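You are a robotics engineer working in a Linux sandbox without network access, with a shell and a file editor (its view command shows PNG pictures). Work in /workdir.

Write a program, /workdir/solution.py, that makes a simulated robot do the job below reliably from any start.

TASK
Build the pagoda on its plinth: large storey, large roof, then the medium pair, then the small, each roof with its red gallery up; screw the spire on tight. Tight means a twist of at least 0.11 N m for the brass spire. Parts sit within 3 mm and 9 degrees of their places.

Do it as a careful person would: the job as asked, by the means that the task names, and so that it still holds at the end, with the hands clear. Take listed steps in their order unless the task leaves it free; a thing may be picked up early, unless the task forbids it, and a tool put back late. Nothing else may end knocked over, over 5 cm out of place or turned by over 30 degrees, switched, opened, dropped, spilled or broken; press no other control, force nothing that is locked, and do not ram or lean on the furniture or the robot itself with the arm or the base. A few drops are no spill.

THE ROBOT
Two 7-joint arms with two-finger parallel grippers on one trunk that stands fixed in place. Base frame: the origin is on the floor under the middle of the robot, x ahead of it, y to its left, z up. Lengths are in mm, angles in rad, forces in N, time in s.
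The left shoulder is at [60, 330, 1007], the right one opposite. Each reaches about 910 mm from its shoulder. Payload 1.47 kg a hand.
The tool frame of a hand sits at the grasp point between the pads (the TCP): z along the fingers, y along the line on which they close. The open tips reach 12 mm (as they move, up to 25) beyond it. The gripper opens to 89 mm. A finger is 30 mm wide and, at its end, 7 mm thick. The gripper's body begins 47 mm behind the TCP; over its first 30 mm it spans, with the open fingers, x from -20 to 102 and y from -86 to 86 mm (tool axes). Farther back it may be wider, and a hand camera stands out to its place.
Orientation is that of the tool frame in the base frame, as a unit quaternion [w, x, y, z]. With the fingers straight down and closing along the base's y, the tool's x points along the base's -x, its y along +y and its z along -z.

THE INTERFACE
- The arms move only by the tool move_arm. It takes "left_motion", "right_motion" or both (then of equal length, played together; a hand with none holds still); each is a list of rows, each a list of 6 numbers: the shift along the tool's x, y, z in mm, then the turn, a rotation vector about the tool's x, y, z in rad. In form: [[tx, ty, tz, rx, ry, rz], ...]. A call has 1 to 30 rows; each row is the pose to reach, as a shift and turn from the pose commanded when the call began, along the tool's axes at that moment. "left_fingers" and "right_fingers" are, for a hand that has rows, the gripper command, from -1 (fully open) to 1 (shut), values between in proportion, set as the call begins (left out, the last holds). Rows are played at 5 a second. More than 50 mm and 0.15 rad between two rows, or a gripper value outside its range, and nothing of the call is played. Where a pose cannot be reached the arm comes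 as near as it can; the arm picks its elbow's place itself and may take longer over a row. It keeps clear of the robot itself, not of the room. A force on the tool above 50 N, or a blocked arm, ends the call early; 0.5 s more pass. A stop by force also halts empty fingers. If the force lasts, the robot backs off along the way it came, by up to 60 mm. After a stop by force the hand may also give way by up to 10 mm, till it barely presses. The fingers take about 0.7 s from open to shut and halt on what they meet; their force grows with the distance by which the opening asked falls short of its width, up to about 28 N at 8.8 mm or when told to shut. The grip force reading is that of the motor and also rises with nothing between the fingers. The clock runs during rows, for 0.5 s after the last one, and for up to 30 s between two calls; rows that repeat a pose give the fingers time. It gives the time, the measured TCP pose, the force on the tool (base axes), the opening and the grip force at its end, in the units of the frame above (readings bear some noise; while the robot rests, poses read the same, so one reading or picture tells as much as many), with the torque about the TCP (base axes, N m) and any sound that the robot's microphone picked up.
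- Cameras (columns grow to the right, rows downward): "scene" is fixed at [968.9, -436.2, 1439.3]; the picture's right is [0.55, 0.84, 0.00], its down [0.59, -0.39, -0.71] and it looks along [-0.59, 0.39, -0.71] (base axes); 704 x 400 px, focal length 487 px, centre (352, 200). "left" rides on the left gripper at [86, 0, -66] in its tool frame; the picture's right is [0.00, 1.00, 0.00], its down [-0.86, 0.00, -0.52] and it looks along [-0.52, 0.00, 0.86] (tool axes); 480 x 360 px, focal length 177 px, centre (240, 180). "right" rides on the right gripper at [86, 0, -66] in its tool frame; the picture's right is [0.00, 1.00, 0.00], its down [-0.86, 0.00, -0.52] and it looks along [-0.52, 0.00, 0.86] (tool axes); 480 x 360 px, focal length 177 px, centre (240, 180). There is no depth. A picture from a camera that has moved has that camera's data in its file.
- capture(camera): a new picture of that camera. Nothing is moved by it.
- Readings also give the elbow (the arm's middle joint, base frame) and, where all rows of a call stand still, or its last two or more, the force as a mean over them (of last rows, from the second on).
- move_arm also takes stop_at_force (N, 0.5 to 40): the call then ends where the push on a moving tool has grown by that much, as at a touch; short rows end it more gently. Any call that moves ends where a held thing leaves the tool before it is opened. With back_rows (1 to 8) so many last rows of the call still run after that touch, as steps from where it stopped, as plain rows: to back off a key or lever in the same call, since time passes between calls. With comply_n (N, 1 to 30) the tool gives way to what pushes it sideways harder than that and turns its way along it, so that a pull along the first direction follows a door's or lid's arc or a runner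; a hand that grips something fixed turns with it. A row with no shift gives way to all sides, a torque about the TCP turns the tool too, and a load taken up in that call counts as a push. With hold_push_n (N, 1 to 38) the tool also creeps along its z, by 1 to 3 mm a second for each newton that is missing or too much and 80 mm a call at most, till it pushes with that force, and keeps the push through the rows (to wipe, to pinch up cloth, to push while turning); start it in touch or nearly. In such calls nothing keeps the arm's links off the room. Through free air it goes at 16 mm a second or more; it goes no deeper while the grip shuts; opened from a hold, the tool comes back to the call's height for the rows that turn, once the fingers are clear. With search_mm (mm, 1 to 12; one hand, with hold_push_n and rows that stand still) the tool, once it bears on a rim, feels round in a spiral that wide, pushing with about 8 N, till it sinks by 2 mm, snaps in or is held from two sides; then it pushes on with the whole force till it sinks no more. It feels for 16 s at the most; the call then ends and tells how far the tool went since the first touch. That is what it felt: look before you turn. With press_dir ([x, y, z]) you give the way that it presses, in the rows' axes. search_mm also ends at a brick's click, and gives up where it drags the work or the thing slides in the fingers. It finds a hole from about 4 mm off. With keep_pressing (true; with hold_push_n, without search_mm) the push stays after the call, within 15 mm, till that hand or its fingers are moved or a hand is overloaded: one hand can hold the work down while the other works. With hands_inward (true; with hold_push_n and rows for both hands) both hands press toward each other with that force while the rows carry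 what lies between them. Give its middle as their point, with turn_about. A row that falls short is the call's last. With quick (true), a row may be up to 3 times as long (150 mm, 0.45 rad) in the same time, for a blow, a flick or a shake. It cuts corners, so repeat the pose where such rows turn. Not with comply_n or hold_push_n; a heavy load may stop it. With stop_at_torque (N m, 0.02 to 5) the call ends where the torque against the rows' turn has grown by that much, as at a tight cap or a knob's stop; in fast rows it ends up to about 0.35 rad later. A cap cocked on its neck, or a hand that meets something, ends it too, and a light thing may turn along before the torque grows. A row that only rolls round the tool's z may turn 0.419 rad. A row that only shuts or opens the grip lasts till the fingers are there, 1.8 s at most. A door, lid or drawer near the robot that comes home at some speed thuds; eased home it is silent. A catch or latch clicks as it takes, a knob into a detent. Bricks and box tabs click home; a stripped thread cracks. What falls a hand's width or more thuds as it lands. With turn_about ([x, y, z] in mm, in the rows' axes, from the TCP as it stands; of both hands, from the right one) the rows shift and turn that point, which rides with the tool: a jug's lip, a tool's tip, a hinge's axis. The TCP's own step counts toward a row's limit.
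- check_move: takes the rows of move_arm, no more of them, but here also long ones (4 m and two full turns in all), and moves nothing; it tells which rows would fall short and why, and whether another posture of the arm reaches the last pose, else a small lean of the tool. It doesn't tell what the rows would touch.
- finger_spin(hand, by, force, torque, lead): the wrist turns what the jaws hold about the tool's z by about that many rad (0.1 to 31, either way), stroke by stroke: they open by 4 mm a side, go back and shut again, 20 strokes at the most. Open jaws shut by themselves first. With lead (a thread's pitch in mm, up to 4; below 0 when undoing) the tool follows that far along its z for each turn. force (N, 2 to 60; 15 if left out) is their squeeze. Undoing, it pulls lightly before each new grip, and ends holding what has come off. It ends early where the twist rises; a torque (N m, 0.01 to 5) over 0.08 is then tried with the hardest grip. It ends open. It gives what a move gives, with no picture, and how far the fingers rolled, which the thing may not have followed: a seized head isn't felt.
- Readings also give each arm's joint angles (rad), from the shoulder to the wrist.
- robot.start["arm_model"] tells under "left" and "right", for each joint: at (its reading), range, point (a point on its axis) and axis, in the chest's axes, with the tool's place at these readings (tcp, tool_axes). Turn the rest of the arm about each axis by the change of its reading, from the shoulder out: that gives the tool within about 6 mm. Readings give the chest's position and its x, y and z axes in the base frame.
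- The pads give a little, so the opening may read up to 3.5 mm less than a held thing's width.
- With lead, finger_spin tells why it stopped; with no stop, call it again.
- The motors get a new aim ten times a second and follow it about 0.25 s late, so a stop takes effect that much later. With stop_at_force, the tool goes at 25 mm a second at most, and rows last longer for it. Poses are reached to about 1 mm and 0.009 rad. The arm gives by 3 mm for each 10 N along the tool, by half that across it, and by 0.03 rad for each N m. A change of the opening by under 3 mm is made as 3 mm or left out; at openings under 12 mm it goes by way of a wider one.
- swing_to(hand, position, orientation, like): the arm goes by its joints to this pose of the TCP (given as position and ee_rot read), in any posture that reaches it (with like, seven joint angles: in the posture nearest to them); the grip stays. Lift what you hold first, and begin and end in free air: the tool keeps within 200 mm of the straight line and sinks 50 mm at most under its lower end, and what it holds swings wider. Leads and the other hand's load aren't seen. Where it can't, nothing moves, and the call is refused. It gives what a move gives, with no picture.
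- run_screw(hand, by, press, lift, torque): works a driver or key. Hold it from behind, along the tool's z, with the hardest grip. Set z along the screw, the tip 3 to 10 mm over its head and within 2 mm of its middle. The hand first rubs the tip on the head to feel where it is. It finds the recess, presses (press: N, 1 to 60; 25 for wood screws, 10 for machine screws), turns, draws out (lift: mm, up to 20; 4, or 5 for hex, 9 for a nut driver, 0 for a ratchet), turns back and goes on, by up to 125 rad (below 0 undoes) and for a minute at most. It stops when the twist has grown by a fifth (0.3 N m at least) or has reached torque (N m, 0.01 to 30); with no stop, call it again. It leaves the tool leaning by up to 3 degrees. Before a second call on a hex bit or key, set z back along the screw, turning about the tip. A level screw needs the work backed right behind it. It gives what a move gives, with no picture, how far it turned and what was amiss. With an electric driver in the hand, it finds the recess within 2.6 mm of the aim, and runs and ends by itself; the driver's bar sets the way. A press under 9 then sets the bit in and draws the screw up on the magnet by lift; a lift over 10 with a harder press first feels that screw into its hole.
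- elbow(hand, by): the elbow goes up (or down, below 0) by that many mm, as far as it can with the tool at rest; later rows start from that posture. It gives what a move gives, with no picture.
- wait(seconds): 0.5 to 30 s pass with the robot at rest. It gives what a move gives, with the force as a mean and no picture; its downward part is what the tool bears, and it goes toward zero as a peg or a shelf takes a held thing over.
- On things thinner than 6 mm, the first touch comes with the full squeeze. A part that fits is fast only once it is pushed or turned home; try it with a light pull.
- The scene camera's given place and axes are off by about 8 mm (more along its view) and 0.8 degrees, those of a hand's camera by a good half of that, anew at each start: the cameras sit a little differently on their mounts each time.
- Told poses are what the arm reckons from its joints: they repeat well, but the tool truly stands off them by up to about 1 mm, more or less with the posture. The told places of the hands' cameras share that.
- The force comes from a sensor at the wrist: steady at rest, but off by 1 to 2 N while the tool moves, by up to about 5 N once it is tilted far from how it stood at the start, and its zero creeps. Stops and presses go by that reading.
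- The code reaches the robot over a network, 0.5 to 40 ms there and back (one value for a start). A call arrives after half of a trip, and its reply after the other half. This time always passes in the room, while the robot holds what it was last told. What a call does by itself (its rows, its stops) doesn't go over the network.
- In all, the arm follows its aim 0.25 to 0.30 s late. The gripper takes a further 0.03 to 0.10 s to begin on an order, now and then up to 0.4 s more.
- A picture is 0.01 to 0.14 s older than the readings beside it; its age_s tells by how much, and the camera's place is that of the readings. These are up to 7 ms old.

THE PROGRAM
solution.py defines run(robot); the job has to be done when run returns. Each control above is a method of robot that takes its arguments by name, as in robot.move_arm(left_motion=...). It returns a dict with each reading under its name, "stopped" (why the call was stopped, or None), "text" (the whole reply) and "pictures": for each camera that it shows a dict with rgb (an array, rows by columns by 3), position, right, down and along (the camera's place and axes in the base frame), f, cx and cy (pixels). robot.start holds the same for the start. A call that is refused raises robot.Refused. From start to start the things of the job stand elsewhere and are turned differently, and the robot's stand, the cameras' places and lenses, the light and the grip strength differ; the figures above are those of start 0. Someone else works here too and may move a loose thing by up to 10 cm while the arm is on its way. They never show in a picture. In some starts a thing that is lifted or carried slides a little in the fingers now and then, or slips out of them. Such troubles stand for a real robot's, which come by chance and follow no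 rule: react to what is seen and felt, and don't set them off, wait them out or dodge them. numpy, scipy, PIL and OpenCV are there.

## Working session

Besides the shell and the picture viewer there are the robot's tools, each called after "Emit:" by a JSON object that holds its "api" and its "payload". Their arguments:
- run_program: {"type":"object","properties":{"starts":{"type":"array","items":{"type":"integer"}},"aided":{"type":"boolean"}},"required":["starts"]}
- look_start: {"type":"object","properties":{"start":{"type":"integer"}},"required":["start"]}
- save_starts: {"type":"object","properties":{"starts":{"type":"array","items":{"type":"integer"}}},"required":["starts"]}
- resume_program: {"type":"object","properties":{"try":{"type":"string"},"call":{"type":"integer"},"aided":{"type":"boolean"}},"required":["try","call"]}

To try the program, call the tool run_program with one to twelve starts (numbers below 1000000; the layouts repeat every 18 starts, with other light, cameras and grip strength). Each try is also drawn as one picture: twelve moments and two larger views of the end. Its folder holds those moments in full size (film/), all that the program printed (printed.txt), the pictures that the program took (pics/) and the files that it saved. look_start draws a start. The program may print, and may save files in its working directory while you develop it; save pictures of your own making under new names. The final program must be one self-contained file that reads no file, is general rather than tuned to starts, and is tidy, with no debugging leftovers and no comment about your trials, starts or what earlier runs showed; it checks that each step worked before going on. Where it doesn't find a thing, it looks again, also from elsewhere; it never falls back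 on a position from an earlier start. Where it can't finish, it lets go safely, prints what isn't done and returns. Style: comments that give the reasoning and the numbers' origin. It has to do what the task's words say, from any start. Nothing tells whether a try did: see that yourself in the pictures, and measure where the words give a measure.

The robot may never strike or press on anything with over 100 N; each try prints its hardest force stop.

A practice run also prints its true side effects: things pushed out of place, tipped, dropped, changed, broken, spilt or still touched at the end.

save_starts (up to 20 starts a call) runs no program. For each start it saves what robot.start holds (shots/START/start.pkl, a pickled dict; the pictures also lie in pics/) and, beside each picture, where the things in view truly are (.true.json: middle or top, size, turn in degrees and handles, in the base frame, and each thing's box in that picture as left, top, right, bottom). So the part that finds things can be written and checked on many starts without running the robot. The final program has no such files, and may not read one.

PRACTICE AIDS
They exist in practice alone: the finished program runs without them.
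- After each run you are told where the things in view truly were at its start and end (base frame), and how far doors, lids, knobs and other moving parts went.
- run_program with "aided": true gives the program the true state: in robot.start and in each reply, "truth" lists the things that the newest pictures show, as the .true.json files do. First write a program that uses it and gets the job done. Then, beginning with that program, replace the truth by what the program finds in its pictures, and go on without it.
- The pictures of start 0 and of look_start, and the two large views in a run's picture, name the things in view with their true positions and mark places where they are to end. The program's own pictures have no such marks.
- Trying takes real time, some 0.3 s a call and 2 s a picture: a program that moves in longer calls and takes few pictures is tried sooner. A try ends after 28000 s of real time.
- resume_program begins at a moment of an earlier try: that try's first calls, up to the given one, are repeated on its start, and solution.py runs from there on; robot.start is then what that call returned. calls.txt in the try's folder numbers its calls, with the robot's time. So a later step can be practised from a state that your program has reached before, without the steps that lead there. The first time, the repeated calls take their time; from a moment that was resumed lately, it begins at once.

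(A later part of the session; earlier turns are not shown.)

View /workdir/pics/z.png

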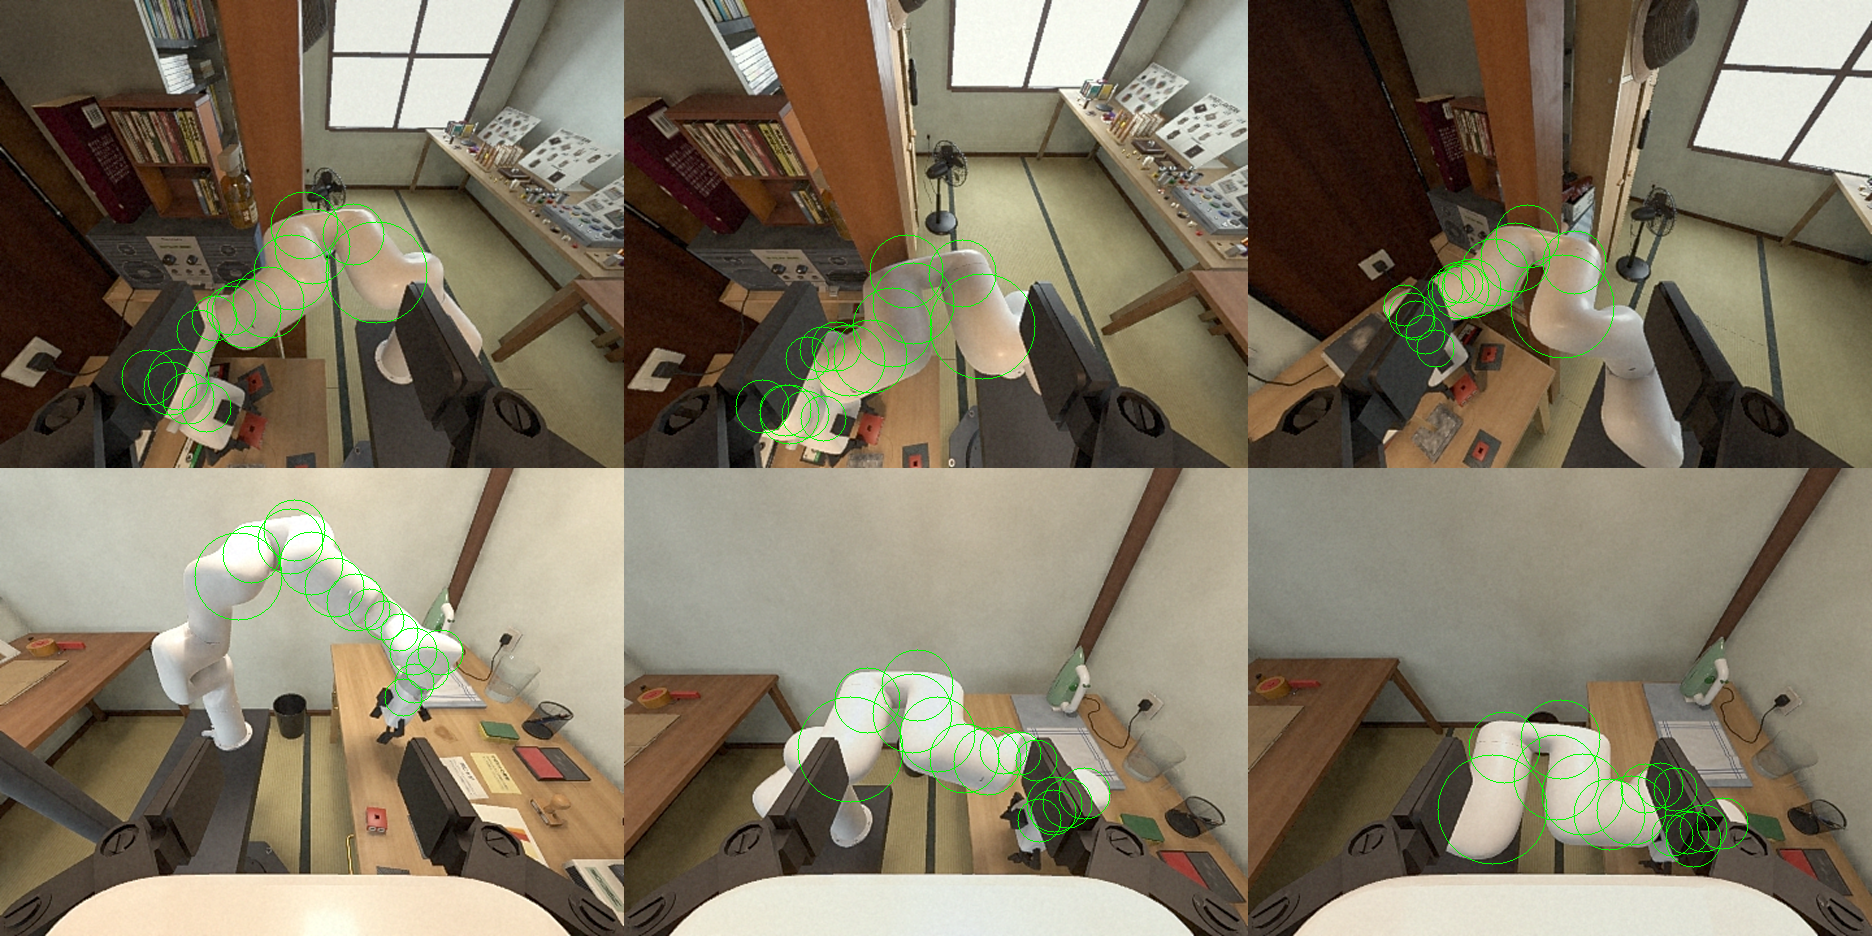

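Emit:
{"api": "resume_program", "payload": {"try": "041_start116", "call": 165}}

```text
start 116: the program ran to its end; ended at 309 s after 0 calls; force stops 0; side effects: pagoda storey small is still touched; picture: runs/042_start116/film.png
truly, at the start (base frame, mm): pagoda plinth middle [567.0, -14.0, 853.0], turned -68.0 degrees; large pagoda storey middle [445.0, -134.0, 776.0], turned 82.0 degrees; large pagoda roof middle [556.0, 218.0, 772.0], turned 172.0 degrees; medium pagoda storey middle [442.0, 206.0, 774.0], turned 17.0 degrees; medium pagoda roof middle [580.0, -173.0, 772.0], turned -97.0 degrees; small pagoda storey middle [466.0, -210.0, 772.0], turned 149.0 degrees; small pagoda roof middle [437.0, -1.0, 772.0], turned -92.0 degrees; brass spire middle [459.0, 89.0, 769.0], turned -92.0 degrees; cassette middle [690.0, -210.0, 764.0], turned -82.0 degrees; cassette middle [695.0, -80.0, 764.0], turned -100.0 degrees; eject key middle [721.0, -434.0, 905.0], slid to -0.0 (shut 0.0, open 8.0); cassette middle [780.0, -205.0, 764.0], turned -95.0 degrees
truly, at the end (base frame, mm): pagoda plinth middle [566.0, -13.0, 853.0], turned -67.0 degrees; large pagoda storey middle [566.0, -13.0, 798.0], turned 114.0 degrees; large pagoda roof middle [566.0, -13.0, 825.0], turned 114.0 degrees; medium pagoda storey middle [566.0, -13.0, 851.0], turned 115.0 degrees; medium pagoda roof middle [566.0, -13.0, 876.0], turned -66.0 degrees; small pagoda storey middle [518.0, -192.0, 813.0], turned 125.0 degrees; small pagoda roof middle [437.0, -1.0, 772.0], turned -92.0 degrees; brass spire middle [459.0, 89.0, 769.0], turned -92.0 degrees; cassette middle [690.0, -210.0, 764.0], turned -82.0 degrees; cassette middle [695.0, -80.0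, 764.0], turned -100.0 degrees; cassette middle [780.0, -205.0, 764.0], turned -95.0 degrees; eject key middle [721.0, -434.0, 905.0], slid to -0.0 (shut 0.0, open 8.0); right bench drawer middle [589.0, 85.0, 645.0], slid to 0.0 (shut 0.0, open 320.0); paperback book middle [705.0, 90.0, 768.0], turned -84.0 degrees; new paperback middle [708.0, 92.0, 782.0], turned -97.0 degrees; disc player open catch middle [850.0, -70.0, 807.0], slid to -0.0 (shut 0.0, open 6.0)
truly, parts that move: eject key slides from 0 (shut) to 8 (open) mm: -0 at the start, -0 to -0 on the way, -0 at the end; disc player open catch slides from 0 (shut) to 6 (open) mm: -0 at the start, -0 to -0 on the way, -0 at the end; disc player lid turns from 0 (shut) to 100 (open) degrees: 0.1 at the start, 0.1 to 0.1 on the way, 0.1 at the end; right bench drawer slides from 0 (shut) to 320 (open) mm: 0 at the start, 0 to 0 on the way, 0 at the end; radio power key slides from 0 (shut) to 2 (open) mm: -0 at the start, -0 to -0 on the way, -0 at the end; cassette tray slides from 0 (shut) to 86 (open) mm: 0.3 at the start, 0.3 to 0.3 on the way, 0.3 at the end
{'right_position': [518.8, -191.8, 837.9], 'right_ee_rot': [0.03, 0.949, 0.297, -0.105], 'right_contact_force': [-0.8, -0.8, -0.5], 'right_torque': [0.11, -0.09, 0.01], 'right_width': 35.9, 'right_grip_force': 27.5, 'right_joint angles': [-0.496, 0.536, 0.922, 1.927, -0.504, 1.161, 0.065], 'right_elbow': [235.0, -376.9, 1242.9], "right joints allow a turn about the tool's z of": [3.142, -3.491]}
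```

```bash
cd /workdir && ls && wc -l src/* && cat build.sh && cat src/a_base.py src/b_arm.py
```

```text
__pycache__
build.sh
dev
pics
runs
shots
solution.py
src
start0
survey.py
    82 src/a_base.py
   174 src/b_arm.py
   239 src/c1_shapes.py
   394 src/c2_vision.py
   204 src/d_plan.py
   164 src/e_grasps.py
   236 src/f_bench.py
   242 src/g_stack.py
   188 src/h_screw.py
    73 src/i_job.py
    87 src/z_dbg.py
  2083 total
#!/bin/sh
# ./build.sh -> debug build; ./build.sh final -> tidy build
cd /workdir
python3 - "$1" <<'PY'
import sys,glob
final=sys.argv[1]=='final'
parts=[''.join(l for l in open(f) if not(final and '#DBG' in l)).strip('\n') for f in sorted(glob.glob('src/[a-y]*.py' if final else 'src/*.py'))]
open('solution.py','w').write('\n\n\n'.join(parts)+'\n')
PY
python3 -m py_compile solution.py; wc -l solution.py
"""Build the pagoda on its plinth and screw the spire on.

Models of the parts are fitted to the cameras' pictures. A planner picks the arm, the grasp and a
route that clears the room. Each part is carried low, aimed at the post by sight, lowered by feel
and then looked at. One hand steadies the pagoda while the other turns the spire till the wrist
reads a twist well over the one asked for. After a mishap the table is searched anew.

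Lengths are in mm, angles in rad, forces in N, twists in N m; poses are 4 x 4 matrices.
"""
import collections
import contextlib
import itertools
import math

import cv2
import numpy as np
from scipy.linalg import block_diag
from scipy.optimize import linear_sum_assignment
from scipy.spatial.transform import Rotation

TABLE_Z = 760.0  # the table's top, over the floor
POST_TOP = 185.0  # the tip of the stud on the plinth's post, over the table
X, Y, Z = np.eye(3)
DEG = math.pi / 180
RANDOM = np.random.default_rng(0)


def frame(position=(0, 0, 0), rotvec=(0, 0, 0)):
    """The pose at this position, turned by this rotation vector."""
    pose = np.eye(4)
    pose[:3, :3] = cv2.Rodrigues(np.asarray(rotvec, float))[0]
    pose[:3, 3] = position
    return pose


def turn(rotvec):
    return frame(rotvec=rotvec)


def shifted(pose, by):
    """The pose, moved along the base axes."""
    return frame(by) @ pose


def apply(pose, points):
    return np.asarray(points, float) @ pose[:3, :3].T + pose[:3, 3]


def between(a, b):
    """Shift and rotation vector that lead from pose a to pose b, in a's axes."""
    step = np.linalg.inv(a) @ b
    return np.r_[step[:3, 3], Rotation.from_matrix(step[:3, :3]).as_rotvec()]


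def norm(v):
    return np.linalg.norm(v, axis=-1)


def tool(heading, tilt):
    """Fingers down, then tilted to point along the heading; the camera trails."""
    return turn(heading * Z) @ turn((math.pi - tilt) * Y)


def tip_reach(opening):
    """How far the finger tips reach beyond the TCP: 12 to 25 mm, as they swing on 55 mm links."""
    return math.sqrt(55 ** 2 - (opening / 2 - 8.7) ** 2) - 29.9


class Trouble(Exception):
    """A step did not work out."""


class NoWay(Trouble):
    """The planner has found no route."""


class Lost(Trouble):
    """A thing is not where it should be."""

    def __init__(self, thing):
        super().__init__(f"the {thing.name} is not where it should be")


# ---- The arms

FULL_OPENING = 88.7  # what the open gripper reads


class Arm:
    """One arm: its readings, its kinematics and its moves."""

    def __init__(self, robot, side, readings):
        self.robot, self.side, self.readings = robot, side, readings
        model = robot.start["arm_model"][side]
        self.zero, self.limits, self.points, self.axes = (
            np.array(model[key], float) for key in ("at", "range", "point", "axis"))
        self.axes /= norm(self.axes)[:, None]
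        self.tcp = frame(model["tcp"], Rotation.from_matrix(
            np.transpose(model["tool_axes"])).as_rotvec())
        self.chest = frame(robot.start["chest position"])
        self.shoulder = apply(self.chest, self.points[0])
        self.way_out = []  # poses that lead from the work back into free air

    def read(self, name):
        return np.array(self.readings[f"{self.side}_{name}"], float)

    @property
    def pose(self):
        rotation = Rotation.from_quat(np.roll(self.read("ee_rot"), -1))
        return frame(self.read("position"), rotation.as_rotvec())

    @property
    def joints(self):
        return self.read("joint angles")

    @property
    def opening(self):
        return float(self.read("width"))

    @property
    def load(self):
        """The force along the tool's axes, and the twist against a roll about its z."""
        axes = self.pose[:3, :3]
        return np.r_[self.read("contact_force") @ axes, -self.read("torque") @ axes[:, 2]]

    def call(self, control, **arguments):
        """Use one of the robot's controls; returns why it stopped early, or None."""
        try:
            reply = getattr(self.robot, control)(**arguments)
        except self.robot.Refused as refusal:
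            raise Trouble(f"the robot refused a move ({refusal})") from refusal
        self.readings.update(reply)
        return reply["stopped"]

    def forward(self, joints):
        """Tool poses, joint places and joint axes for many postures at once."""
        pose = np.tile(self.chest, (len(joints), 1, 1))
        places, axes = [], []
        for point, axis, angle in zip(self.points, self.axes, (joints - self.zero).T):
            places.append(pose[:, :3, :3] @ point + pose[:, :3, 3])
            axes.append(pose[:, :3, :3] @ axis)
            step = np.tile(np.eye(4), (len(joints), 1, 1))
            step[:, :3, :3] = Rotation.from_rotvec(angle[:, None] * axis).as_matrix()
            step[:, :3, 3] = point - step[:, :3, :3] @ point
            pose = pose @ step
        return pose @ self.tcp, np.stack(places, 1), np.stack(axes, 1)

    def step_toward(self, joints, goals):
        """The least joint motion toward the goals, which is how the arm plays rows."""
        pose, places, axes = self.forward(joints)
        twist = goals[:, :3, :3] @ pose[:, :3, :3].transpose(0, 2, 1)
        error = np.c_[(goals - pose)[:, :3, 3] / 1000,
                      Rotation.from_matrix(twist).as_rotvec()]
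        lever = (pose[:, None, :3, 3] - places) / 1000
        columns = np.concatenate([np.cross(axes, lever), axes], 2)
        # Damping, and steps of 0.5 rad at most, keep this steady near singular postures.
        gram = columns.transpose(0, 2, 1) @ columns + 1e-4 * np.eye(6)
        change = (columns @ np.linalg.solve(gram, error[..., None]))[..., 0]
        change /= np.maximum(1, np.abs(change).max(1, keepdims=True) / 0.5)
        return joints + change, norm(error)

    def postures(self, goals):
        """For each goal one elbow-up posture, from a random lean of the upper arm."""
        count = len(goals)
        sign = self.axes[0, 2]
        away = goals[:, :3, 3] - 200 * goals[:, :3, 2] - self.shoulder
        bearing = np.arctan2(away[:, 1], away[:, 0])
        joints = np.tile([0, 0, 0, 1.7, 0, 1.0, 0], (count, 1))  # elbow and wrist half bent
        joints[:, 1] = RANDOM.uniform(-1.0, 1.0, count)
        joints[:, 2] = RANDOM.uniform(-1.8, 1.8, count)
        joints[:, 0] = sign * bearing - joints[:, 2]
        pose, _, axes = self.forward(joints)
        joints[:, 6] = np.arctan2(
            (np.cross(pose[:, :3, 1], goals[:, :3, 1]) * axes[:, 6]).sum(1),
            (pose[:, :3, 1] * goals[:, :3, 1]).sum(1))
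        for _ in range(14):
            joints, _ = self.step_toward(joints, goals)
        return (joints + math.pi) % (2 * math.pi) - math.pi

    def move(self, *goals, step=35.0, rest=0, opening=None, **options):
        """Go straight from goal to goal, step mm a row; returns why it stopped early.

        0.12 rad a row and 24 rows a call stay a fifth under the interface's limits.
        """
        poses, last = [], self.pose
        for goal in goals:
            way = between(last, goal)
            rows = max(1, math.ceil(max(norm(way[:3]) / step, norm(way[3:]) / 0.12)))
            poses += [last @ frame(way[:3] * k / rows, way[3:] * k / rows)
                      for k in range(1, rows + 1)]
            last = goal
        poses += [last] * rest
        if opening is not None:
            options[self.side + "_fingers"] = float(np.clip(1 - 2 * opening / FULL_OPENING, -1, 1))
        for first in range(0, len(poses), 24):
            options[self.side + "_motion"] = [
                between(self.pose, pose).tolist() for pose in poses[first:first + 24]]
            stopped = self.call("move_arm", **options)
            if stopped:
                return stopped
        return None

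    def go(self, *goals, **options):
        """A move that nothing should stop."""
        stopped = self.move(*goals, **options)
        if stopped:
            raise Trouble(f"a move was {stopped}")
        short = between(self.pose, goals[-1])
        if norm(short[:3]) > 6 or norm(short[3:]) > 0.06:  # six times the arm's usual error
            raise Trouble("a pose is out of reach")

    def withdraw(self):
        if self.way_out:
            self.move(*self.way_out, step=15, rest=1)
        self.way_out = []

    def roll(self, angle, step, shift=(0, 0, 0), **options):
        """Turn about the tool's z, step rad a row, shifting along the tool's axes on the way."""
        count = max(1, math.ceil(abs(angle) / step))
        rows = np.linspace(0, [*shift, 0, 0, angle], count + 1)[1:].tolist()
        return self.call("move_arm", **{self.side + "_motion": rows}, **options)

    def set_fingers(self, opening):
        self.move(self.pose, opening=opening, rest=1)

    def swing(self, joints):
        pose = self.forward(joints[None])[0][0]
        quaternion = np.roll(Rotation.from_matrix(pose[:3, :3]).as_quat(), 1)
        return self.call("swing_to", hand=self.side, position=pose[:3, 3].tolist(),
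                         orientation=quaternion.tolist(), like=joints.tolist())

    def spheres(self, joints, opening):
        """Centres and radii of balls that cover fingers, hand and arm, as pictures show them."""
        pose, places, axes = self.forward(joints)
        pad, tip = opening / 2, tip_reach(opening)
        hand = [(x, side * (pad + 4), tip - back, 5 + back / 8)
                for x in (-10, 0, 10) for side in (-1, 1) for back in (5, 20)]
        for side in (-1, 1):  # the fingers' links and the gripper's body
            hand += [(0, side * (pad + 12), tip - 42, 17),
                     (0, side * (50 + pad / 2), -35 - pad * 0.7, 15), (0, side * 24, -76, 35)]
        hand += [(-44, 0, -99, 27), (93, 0, -78, 19)]  # the box at its back, and the camera
        hand += [(0, 0, z, 50) for z in (-120, -165, -210, -255)]  # the wrist
        hand = np.array(hand, float)
        centres = hand[:, :3] @ pose[:, :3, :3].transpose(0, 2, 1) + pose[:, None, :3, 3]
        elbow, wrist = places[:, 3], places[:, 5]
        back = axes[:, 4] * np.sign(((elbow - wrist) * axes[:, 4]).sum(1, keepdims=True))
        # Both ends of the forearm are cranked outward, along the axis of the joint there.
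        at_elbow, at_wrist = (axes[:, k] * np.sign(self.shoulder[1]) for k in (3, 5))
        arm = [(wrist + along * back + aside * at_wrist, radius) for along, aside, radius in (
            (0, -25, 50), (0, 62, 44), (50, 62, 44), (100, 50, 44), (150, 10, 55), (200, 0, 52))]
        arm += [(wrist + along * back + aside * at_elbow, 55)
                for along, aside in ((250, 20), (295, 35), (295, 85))]
        arm += [(elbow + 75 * at_elbow, 55), (elbow - 10 * at_elbow, 75)]
        balls, radii = zip(*arm)
        return np.concatenate([centres, np.stack(balls, 1)], 1), np.r_[hand[:, 3], radii]
```

```bash
cd /workdir && cat src/d_plan.py src/e_grasps.py
```

```text
# ---- Planning. The arms keep clear of the robot only, so the room and the things are checked here.

FINGER_BALLS, HAND_BALLS = 12, 24  # where the fingers' balls end, and the hand's


def gaps(centres, radii, boxes):
    """Distance of each ball from the nearest of the boxes (pose, half sizes); below 0 inside."""
    gap = np.full(centres.shape[:-1], 1e3)
    for pose, half in boxes:
        outside = np.abs((centres - pose[:3, 3]) @ pose[:3, :3]) - half
        gap = np.minimum(gap, norm(outside.clip(0)) + np.minimum(outside.max(-1), 0))
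    return gap - radii


def furniture(corner):
    """Boxes round what stands right of the table, as measured from its corner in pictures."""
    pillar_and_wall = (115, -262, 1000), (48, 200, 1000)
    shelf = (620, -225, 460), (400, 200, 460)
    radio = (620, -310, 650), (400, 200, 650)
    return [(frame(np.r_[corner, 0] + middle), half)
            for middle, half in (pillar_and_wall, shelf, radio)]


class Planner:
    """Chooses the arm, its posture and one of several routes for the tool."""

    def __init__(self, arms):
        self.arms = arms
        self.active = arms[0]
        self.room, self.bumps, self.loose, self.pagoda = [], [], [], []
        self.variety = 0  # after a mishap, chance helps to choose another route

    def other(self, arm):
        return next(one for one in self.arms if one is not arm)

    def strains(self, arm, joints, opening, at_pagoda=False):
        """For each margin and posture: 0 with room to spare, 1 or more if it is ruled out."""
        centres, radii = arm.spheres(joints, opening)
        links = slice(HAND_BALLS, None)
        things = gaps(centres, radii, self.loose + self.pagoda)
        near = gaps(centres, radii, self.loose) if at_pagoda else things
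        other = self.other(arm)
        balls, sizes = other.spheres(other.joints[None], other.opening)
        body = slice(FINGER_BALLS, None)
        apart = norm(centres[:, body, None] - balls[0, body]) - radii[body, None] - sizes[body]
        heights = centres[..., 2] - radii - TABLE_Z
        off_mast, off_own, off_other = (norm((centres - axis)[..., :2]) - radii
                                        for axis in (0, arm.shoulder, other.shoulder))
        # Value, least allowed, comfortable. The arm's model errs by 6 mm and the corner by 5;
        # fingers and hand may go closer, as their last 100 mm are corrected by sight.
        margins = (
            (gaps(centres, radii, self.room + self.bumps).min(1), 10, 60),
            (near[:, :FINGER_BALLS].min(1), 0.5, 6),
            (near[:, FINGER_BALLS:HAND_BALLS].min(1), 3, 15),
            (things[:, links].min(1), 20, 60),
            (heights[:, body].min(1), 2, 8),
            (heights[:, links].min(1), 60, 120),
            (apart.min((1, 2)), 20, 60),
            (np.minimum(joints - arm.limits[:, 0], arm.limits[:, 1] - joints).min(1), 0.08, 0.35),
            (joints[:, 3], 0.52, 1.0),  # a nearly straight elbow can't follow rows
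            # The robot refuses a swing, or picks a posture of its own, if the one asked for lies
            # near its mast or a shoulder's axis, folds the elbow fully or points the fingers up.
            (off_mast.min(1), 55, 100),
            (off_own[:, :HAND_BALLS + 1].min(1), 90, 120),
            (off_other.min(1), 125, 160),
            (-joints[:, 3], -2.8, -2.6),
            (centres[:, HAND_BALLS - 1, 2] - centres[:, HAND_BALLS - 4, 2], -30, 0))
        return np.array([(fine - value) / (fine - least) for value, least, fine in margins]).clip(0)

    def rate(self, arm, routes, opening, pagoda_from):
        """Play each route from several postures; returns routes, postures and costs.

        The tightest route allowed costs 4, which is the scale for all other costs. From the leg
        pagoda_from on, the hand is meant to touch the pagoda.
        """
        routes = np.array(routes)
        index = np.repeat(np.arange(len(routes)), min(20, 15000 // len(routes)))
        first = joints = arm.postures(routes[index, 0])
        worst, travel = self.strains(arm, joints, opening).max(0), np.zeros(len(index))
        for leg in range(routes.shape[1] - 1):
            ways = np.array([between(route[leg], route[leg + 1]) for route in routes])
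            steps = 1 + int(max(norm(ways[:, :3]).max() / 25, norm(ways[:, 3:]).max() / 0.15))
            for share in np.arange(1, steps + 1) / steps:
                if not len(index):
                    return index, first, worst
                goals = np.array([route[leg] @ frame(way[:3] * share, way[3:] * share)
                                  for route, way in zip(routes, ways)])[index]
                before = joints
                for _ in range(3):
                    joints, error = arm.step_toward(joints, goals)
                change = np.abs(joints - before).max(1)
                strains = self.strains(arm, joints, opening, leg >= pagoda_from)
                worst = np.maximum(worst, strains.max(0))
                # Drop what is ruled out, misses its goal by 3 mm or whips a joint round.
                keep = (worst < 1) & (error < 0.003) & (change < 0.45)
                index, first, joints, worst, travel = (
                    values[keep] for values in (index, first, joints, worst, travel + change))
        return index, first, 4 * worst ** 2 + 0.1 * travel

    def swing_path(self, arm, goal):
        """The best of some randomly bowed joint paths for the empty hand, and its cost."""
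        start = arm.joints
        ends = arm.forward(np.array([start, goal]))[0][:, 2, 3]
        floor = min(ends.min(), TABLE_Z + POST_TOP + 45) - 10
        ceiling = ends.max() + 250  # no picture tells what is overhead
        share = np.linspace(0, 1, 41)[:, None]
        best, least = None, math.inf
        for spread in [0] + [0.25] * 25 + [0.6] * 40:
            bow = RANDOM.normal(0, spread, 7)
            path = start + share * (goal - start) + np.sin(math.pi * share) * bow
            strains, heights = self.strains(arm, path, arm.opening), arm.forward(path)[0][:, 2, 3]
            allowed = np.maximum(1, strains[:, :1] + 0.03)  # a cramped start may get no worse
            if (strains < allowed).all() and floor < heights.min() and heights.max() < ceiling:
                cost = 4 * (strains[:, 3:].max() ** 2 - strains[:, -1].max() ** 2) + norm(bow) / 2
                if cost < least:
                    best, least = path, cost
            if least < 0.5:
                break
        return best, least

    def swing(self, arm, path):
        """Follow a path in steps of 0.5 rad, too short for the arm to stray from it."""
        length = (np.abs(np.diff(path, axis=0)).sum(0) * [1, 1, 1, 1, 1, 1, 0.3]).max()
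        stops = path[np.linspace(0, len(path) - 1, 2 + int(length / 0.5)).astype(int)]
        try:
            for before, stop in zip(stops, stops[1:]):
                if arm.swing(stop):  # something unforeseen: keep away from this place from now on
                    log('TROUBLE bump')  #DBG
                    self.bumps.append((arm.pose @ frame(-60 * Z), (1, 1, 1)))
                    arm.swing(before)
                    return False
                if np.abs(arm.joints - stop).max() > 0.5:  # another posture: the path is void
                    return False
        except Trouble:
            log('refused', arm.side, before, stop)  #DBG
            return False
        return True

    def edge_away(self, arm):
        """A hand may start a finger's width from the pillar: leave such a place slowly, by feel."""
        goals = np.array([shifted(arm.pose, (x, y, 0))
                          for x, y in itertools.product((0, -50, 50), repeat=2)])
        joints = np.tile(arm.joints, (len(goals), 1))
        for _ in range(3):
            joints, _ = arm.step_toward(joints, goals)
        strains = self.strains(arm, joints, arm.opening).max(0)
        log('  edge', arm.side, strains)  #DBG
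        if strains[0] > 0.3:
            arm.move(goals[strains.argmin()], step=5, stop_at_force=6)

    def options(self, arm, routes, penalties, opening, pagoda_from=math.inf):
        """The arm's six best choices as (cost, arm, route's number, first posture)."""
        index, first, cost = self.rate(arm, routes, opening, pagoda_from)
        penalties = penalties + RANDOM.uniform(0, 0.4 * self.variety, len(routes))
        cost = cost + penalties[index] + 0.06 * norm(first - arm.joints)
        return [(cost[k], arm, index[k], first[k]) for k in np.argsort(cost)[:6]]

    def take(self, options):
        """Swing to the cheapest option, the swing included; returns arm and route's number."""
        options = sorted(options, key=lambda option: option[0])
        while True:
            best, least = None, math.inf
            for number, (cost, arm, _, joints) in enumerate(options):
                if cost + 0.5 < least:  # a smaller gain isn't worth the search
                    path, extra = self.swing_path(arm, joints)
                    if cost + extra < least:
                        best, least = (number, path), cost + extra
            if best is None:
                raise NoWay("no arm has a clear way")
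            cost, arm, choice, joints = options.pop(best[0])
            log('  plan', arm.side, choice, round(cost, 2), joints.round(2), round(least - cost, 2))  #DBG
            if self.swing(arm, best[1]):
                return arm, choice

    def park(self, arm):
        """Fold the arm in front of its shoulder, 40 degrees outward if there is room for that."""
        outward, options = np.sign(arm.shoulder[1]), []
        for bearing in range(-40, 61, 20):
            place = frame(arm.shoulder, outward * bearing * DEG * Z) @ frame([250, 0, 70])
            routes = [[place @ tool(heading * DEG, 0)] * 2 for heading in range(0, 360, 60)]
            options += self.options(arm, routes, abs(bearing - 40) / 25, arm.opening)[:3]
        self.take(options)

    def retire(self, arm):
        """Take the open hand away from the work and, if there is a way, park it."""
        arm.withdraw()
        with contextlib.suppress(NoWay):
            self.park(arm)

    def begin(self, routes, penalties, opening, pagoda_from=math.inf, handicaps=(0, 0)):
        """Bring the best arm to the start of the best route; returns both."""
        def choices(arm):
            costs = np.add(penalties, handicaps[self.arms.index(arm)])
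            return self.options(arm, routes, costs, opening, pagoda_from)

        options = choices(self.active)
        if not options or options[0][0] > 3:  # cramped: see whether the other arm does better
            self.park(self.active)
            options = [option for arm in self.arms for option in choices(arm)]
        self.active, choice = self.take(options)
        return self.active, choice


# ---- Ways to hold and carry the parts. A way is (grasp, cost, the tool's route).

LOW = 42  # a carried part passes 12 mm over the waiting parts and the books
CARRY = POST_TOP + 22  # height of its underside on the way over the post
SPARE = 16  # the open fingers leave 8 mm on either side


def quarter_turns(pose, count=4):
    return [pose @ turn(k * 2 * math.pi / count * Z) for k in range(count)]


def from_above(grip, lowest, tilt=0.0, back=0.0):
    """The tool, tilted toward x and this far behind the z axis, its pads' corner at lowest."""
    height = lowest + tip_reach(grip) * math.cos(tilt) + 15 * abs(math.sin(tilt))
    return frame([-back, 0, height]) @ tool(0, tilt)


def grasps_for(part, seat):
    """Tool poses, in the part's frame, with which it can go down to its seat, and their costs."""
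    if part.kind == "spire":
        # Across the cup the pads end 2 mm under its base, so that they clear the gallery.
        across = frame([7 - tip_reach(part.grip), 0, 13], 90 * DEG * Y)
        return [(across @ turn(math.pi * Z), 0), (across, 1), (from_above(part.grip, 4), 0)]
    lowest = 13.5 if part.kind == "roof" else 0.4 * part.height  # 13.5: just over the tiles
    # Over a low seat the post would run into the palm; at 33 degrees it passes ahead of it.
    leans = [(33, 13, 0)] if seat < 100 else [(30, 8, 0), (12, 0, 0.2), (-25, -4, 0.8)]
    return [(from_above(part.grip, lowest, tilt * DEG, back), cost) for tilt, back, cost in leans]


def raised(grip, height):
    """The tool, drawn upward in the plane of its pads."""
    return shifted(grip, height * (Z - grip[2, 1] * grip[:3, 1]))


def descent(grip):
    """Down to a grip from over the post's top; at that height the arms reach 620 mm ahead."""
    high = raised(grip, CARRY)
    return [shifted(high, -np.clip(high[0, 3] - 620, 0, 100) * X), raised(grip, 100), grip]


def pickups(part, seat):
    """Grasps, costs and grips with the pads about level and the hand above them."""
    alike = quarter_turns(part.pose)
    if part.kind == "storey":  # it is the same upside down
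        alike += quarter_turns(part.pose @ frame(part.height * Z, math.pi * X))
    outer = (part.grip + SPARE) / 2 + 7
    tips = list(itertools.product((-15, 15), (-outer, outer), [tip_reach(part.grip + SPARE)]))
    for (grasp, cost), pose in itertools.product(grasps_for(part, seat), alike):
        grip = pose @ grasp
        slant = abs(grip[2, 1])
        if slant < 0.45 and grip[2, 2] < -0.45 and apply(grip, tips)[:, 2].min() > TABLE_Z + 1:
            yield grasp, cost + 3 * slant, grip


def berth(part):
    """The part clears the large roof from this far off the post, however both are turned."""
    return max(0.71 * part.width, part.height) + 0.71 * 92 + 10


def detour(part, pagoda, spot):
    """Four places that lead the part round the pagoda, the last of them at the spot."""
    post = complex(*pagoda.middle[:2])
    start, end = complex(*part.middle[:2]) - post, complex(*spot) - post
    arc = start * (end / start) ** np.linspace(0, 1, 4)
    arc = post + arc * np.maximum(1, berth(part) / np.abs(arc))
    return np.c_[arc.real, arc.imag]


def low_carry(grip, part, places, yaw):
    """Tool poses that take the part low through the places, so that a fall is short."""
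    held = shifted(grip, -part.middle * (1, 1, 0))
    yaws = np.linspace(0, math.remainder(yaw, 2 * math.pi), len(places))
    return [frame([*place, LOW], turned * Z) @ held for place, turned in zip(places, yaws)]


def yaw_between(a, b):
    """How far the line on which the fingers close turns from tool pose a to b."""
    return math.atan2(b[1, 1], b[0, 1]) - math.atan2(a[1, 1], a[0, 1])


def risers(part, bench):
    """The five best paths to a place beside the pagoda at which to rise, with their costs.

    What falls from the post's height tumbles 100 mm or more, so the table's edges should be far.
    """
    def cost(path):
        return (max(0, 240 - min(path[-1] - bench.corner)) / 100
                + norm(np.diff(path, axis=0)).sum() / 400)

    paths = [detour(part, bench.pagoda, bench.pagoda.middle[:2] + berth(part) * pose[:2, 0])
             for pose in quarter_turns(np.eye(4), 12)]
    return [(path, cost(path)) for path in sorted(paths, key=cost)[:5]]


def viewpoints(part, foot, grasp):
    """Two poses of a held part from which the camera sees past it to the post, in stereo."""
    if abs(grasp[2, 2]) < 0.5:  # with a level hand the camera looks down beyond the part
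        ahead, aside, height = -65, 50, CARRY - 8
    else:  # otherwise under it; the more so, the lower the camera hangs
        ahead, aside, height = part.width / 2 + (15 if grasp[0, 2] < 0.1 else -5), 28, CARRY
    return [foot @ frame([ahead, side * aside, height]) for side in (-1, 1)]


def ways_to_post(part, bench):
    """Low across the table, up beside the pagoda, past both viewpoints and down the post."""
    pagoda, spire = bench.pagoda, part.kind == "spire"
    seat, paths = pagoda.height + 6 * spire, risers(part, bench)
    feet = quarter_turns(pagoda.levelled(pagoda.pose), 16 if spire else 4)
    for (grasp, cost, grip), foot in itertools.product(pickups(part, seat), feet):
        high = viewpoints(part, foot, grasp) + [shifted(foot, CARRY * Z), shifted(foot, seat * Z)]
        high = [pose @ grasp for pose in high]
        for path, risk in paths:
            low = low_carry(grip, part, path, yaw_between(grip, high[0]))
            risen = shifted(high[0], (low[-1] - high[0])[:3, 3] * (1, 1, 0))
            yield grasp, cost + risk, [*descent(grip), *low, risen, *high]
        # Where the arm has no room low down, the part has to rise on the spot.
        rise = [raised(grip, height) for height in np.linspace(LOW, CARRY + 20, 5)]
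        yield grasp, cost + 4, [*descent(grip), *rise, *high]


def ways_to_spots(part, bench, spots):
    """To put the part down elsewhere, lying as it does now and turned in any way."""
    rest, spire = part.rest_near(part.pose), part.kind == "spire"
    # 12 mm over the table, in its middle or in the spire's cup.
    waist = np.linalg.inv(rest) @ frame([*apply(rest, 12 * Z)[:2], TABLE_Z + 12])
    # Close to the pagoda the hand has to lean sideways; only a storey is tall enough for that.
    leans = np.radians([-20, 0, 20] if part.kind == "storey" else [0])
    for side, tilt, lean in itertools.product(
            quarter_turns(waist, 2 if spire else 4), np.radians([-40, -20, 0, 20, 40]), leans):
        grasp = side @ turn(lean * X) @ from_above(
            part.span(side), -8 if spire else 1.5, tilt, 12 * math.sin(tilt))
        grip = part.pose @ grasp
        if abs(grip[2, 1]) > 0.45:
            continue
        for (rank, spot), yaw in itertools.product(enumerate(spots), np.arange(0, 360, 45) * DEG):
            down = frame([*spot, 0], yaw * Z) @ rest @ grasp
            low = low_carry(grip, part, detour(part, bench.pagoda, spot), yaw_between(grip, down))
            awry = part.overturned * abs(math.sin(yaw))  # the next move is easiest straight ahead
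            cost = 0.1 * rank + abs(tilt) + 6 * abs(lean) + 3 * awry
            yield grasp, cost, [*descent(grip), *low, shifted(down, LOW * Z), down]


def ways_to_flip(roof, bench):
    """To right a roof that lies on its gallery: one pad scoops up an eave till it topples."""
    for pose, side in itertools.product(quarter_turns(roof.pose), (-1, 1)):
        eave = apply(pose, (-roof.width / 2, 0, 3))
        under = frame(eave - 10 * Z, math.atan2(pose[1, 0], pose[0, 0]) * Z)
        # Leaning sideways by 40 degrees, the open hand's knuckle stays 20 mm over the table.
        hand = tool(0, 40 * DEG) @ frame([-FULL_OPENING / 2, 0, -tip_reach(FULL_OPENING)],
                                         side * 90 * DEG * Z)
        # The arc is a little flatter than the eave's own, so that the pad stays under it.
        rise = TABLE_Z + roof.width - 8 - eave[2]
        arc = [(11 + 1.15 * roof.width * share, 0, rise * share * (2 - share))
               for share in np.linspace(0, 1.3, 9)]
        path = [(-6, 0, 0), *arc, (arc[-1][0], 0, CARRY)]
        landing = apply(under, 1.7 * roof.width * X)[:2]
        gaps_to = [norm(thing.middle[:2] - landing) - 0.6 * (roof.width + thing.width)
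                   for thing in bench.things if thing is not roof]  # the pagoda comes first
        edge = min(landing - bench.corner)
        if eave[2] > TABLE_Z + 18.5 and gaps_to[0] > 0 and edge > roof.width / 2:
            cost = abs(edge - 170) / 100 + max(0, -min(gaps_to)) / 30 + 3 * abs(pose[2, 1])
            first, *scoop = (under @ frame(place) @ hand for place in path)
            yield np.linalg.inv(pose) @ first, cost, descent(first) + scoop
```

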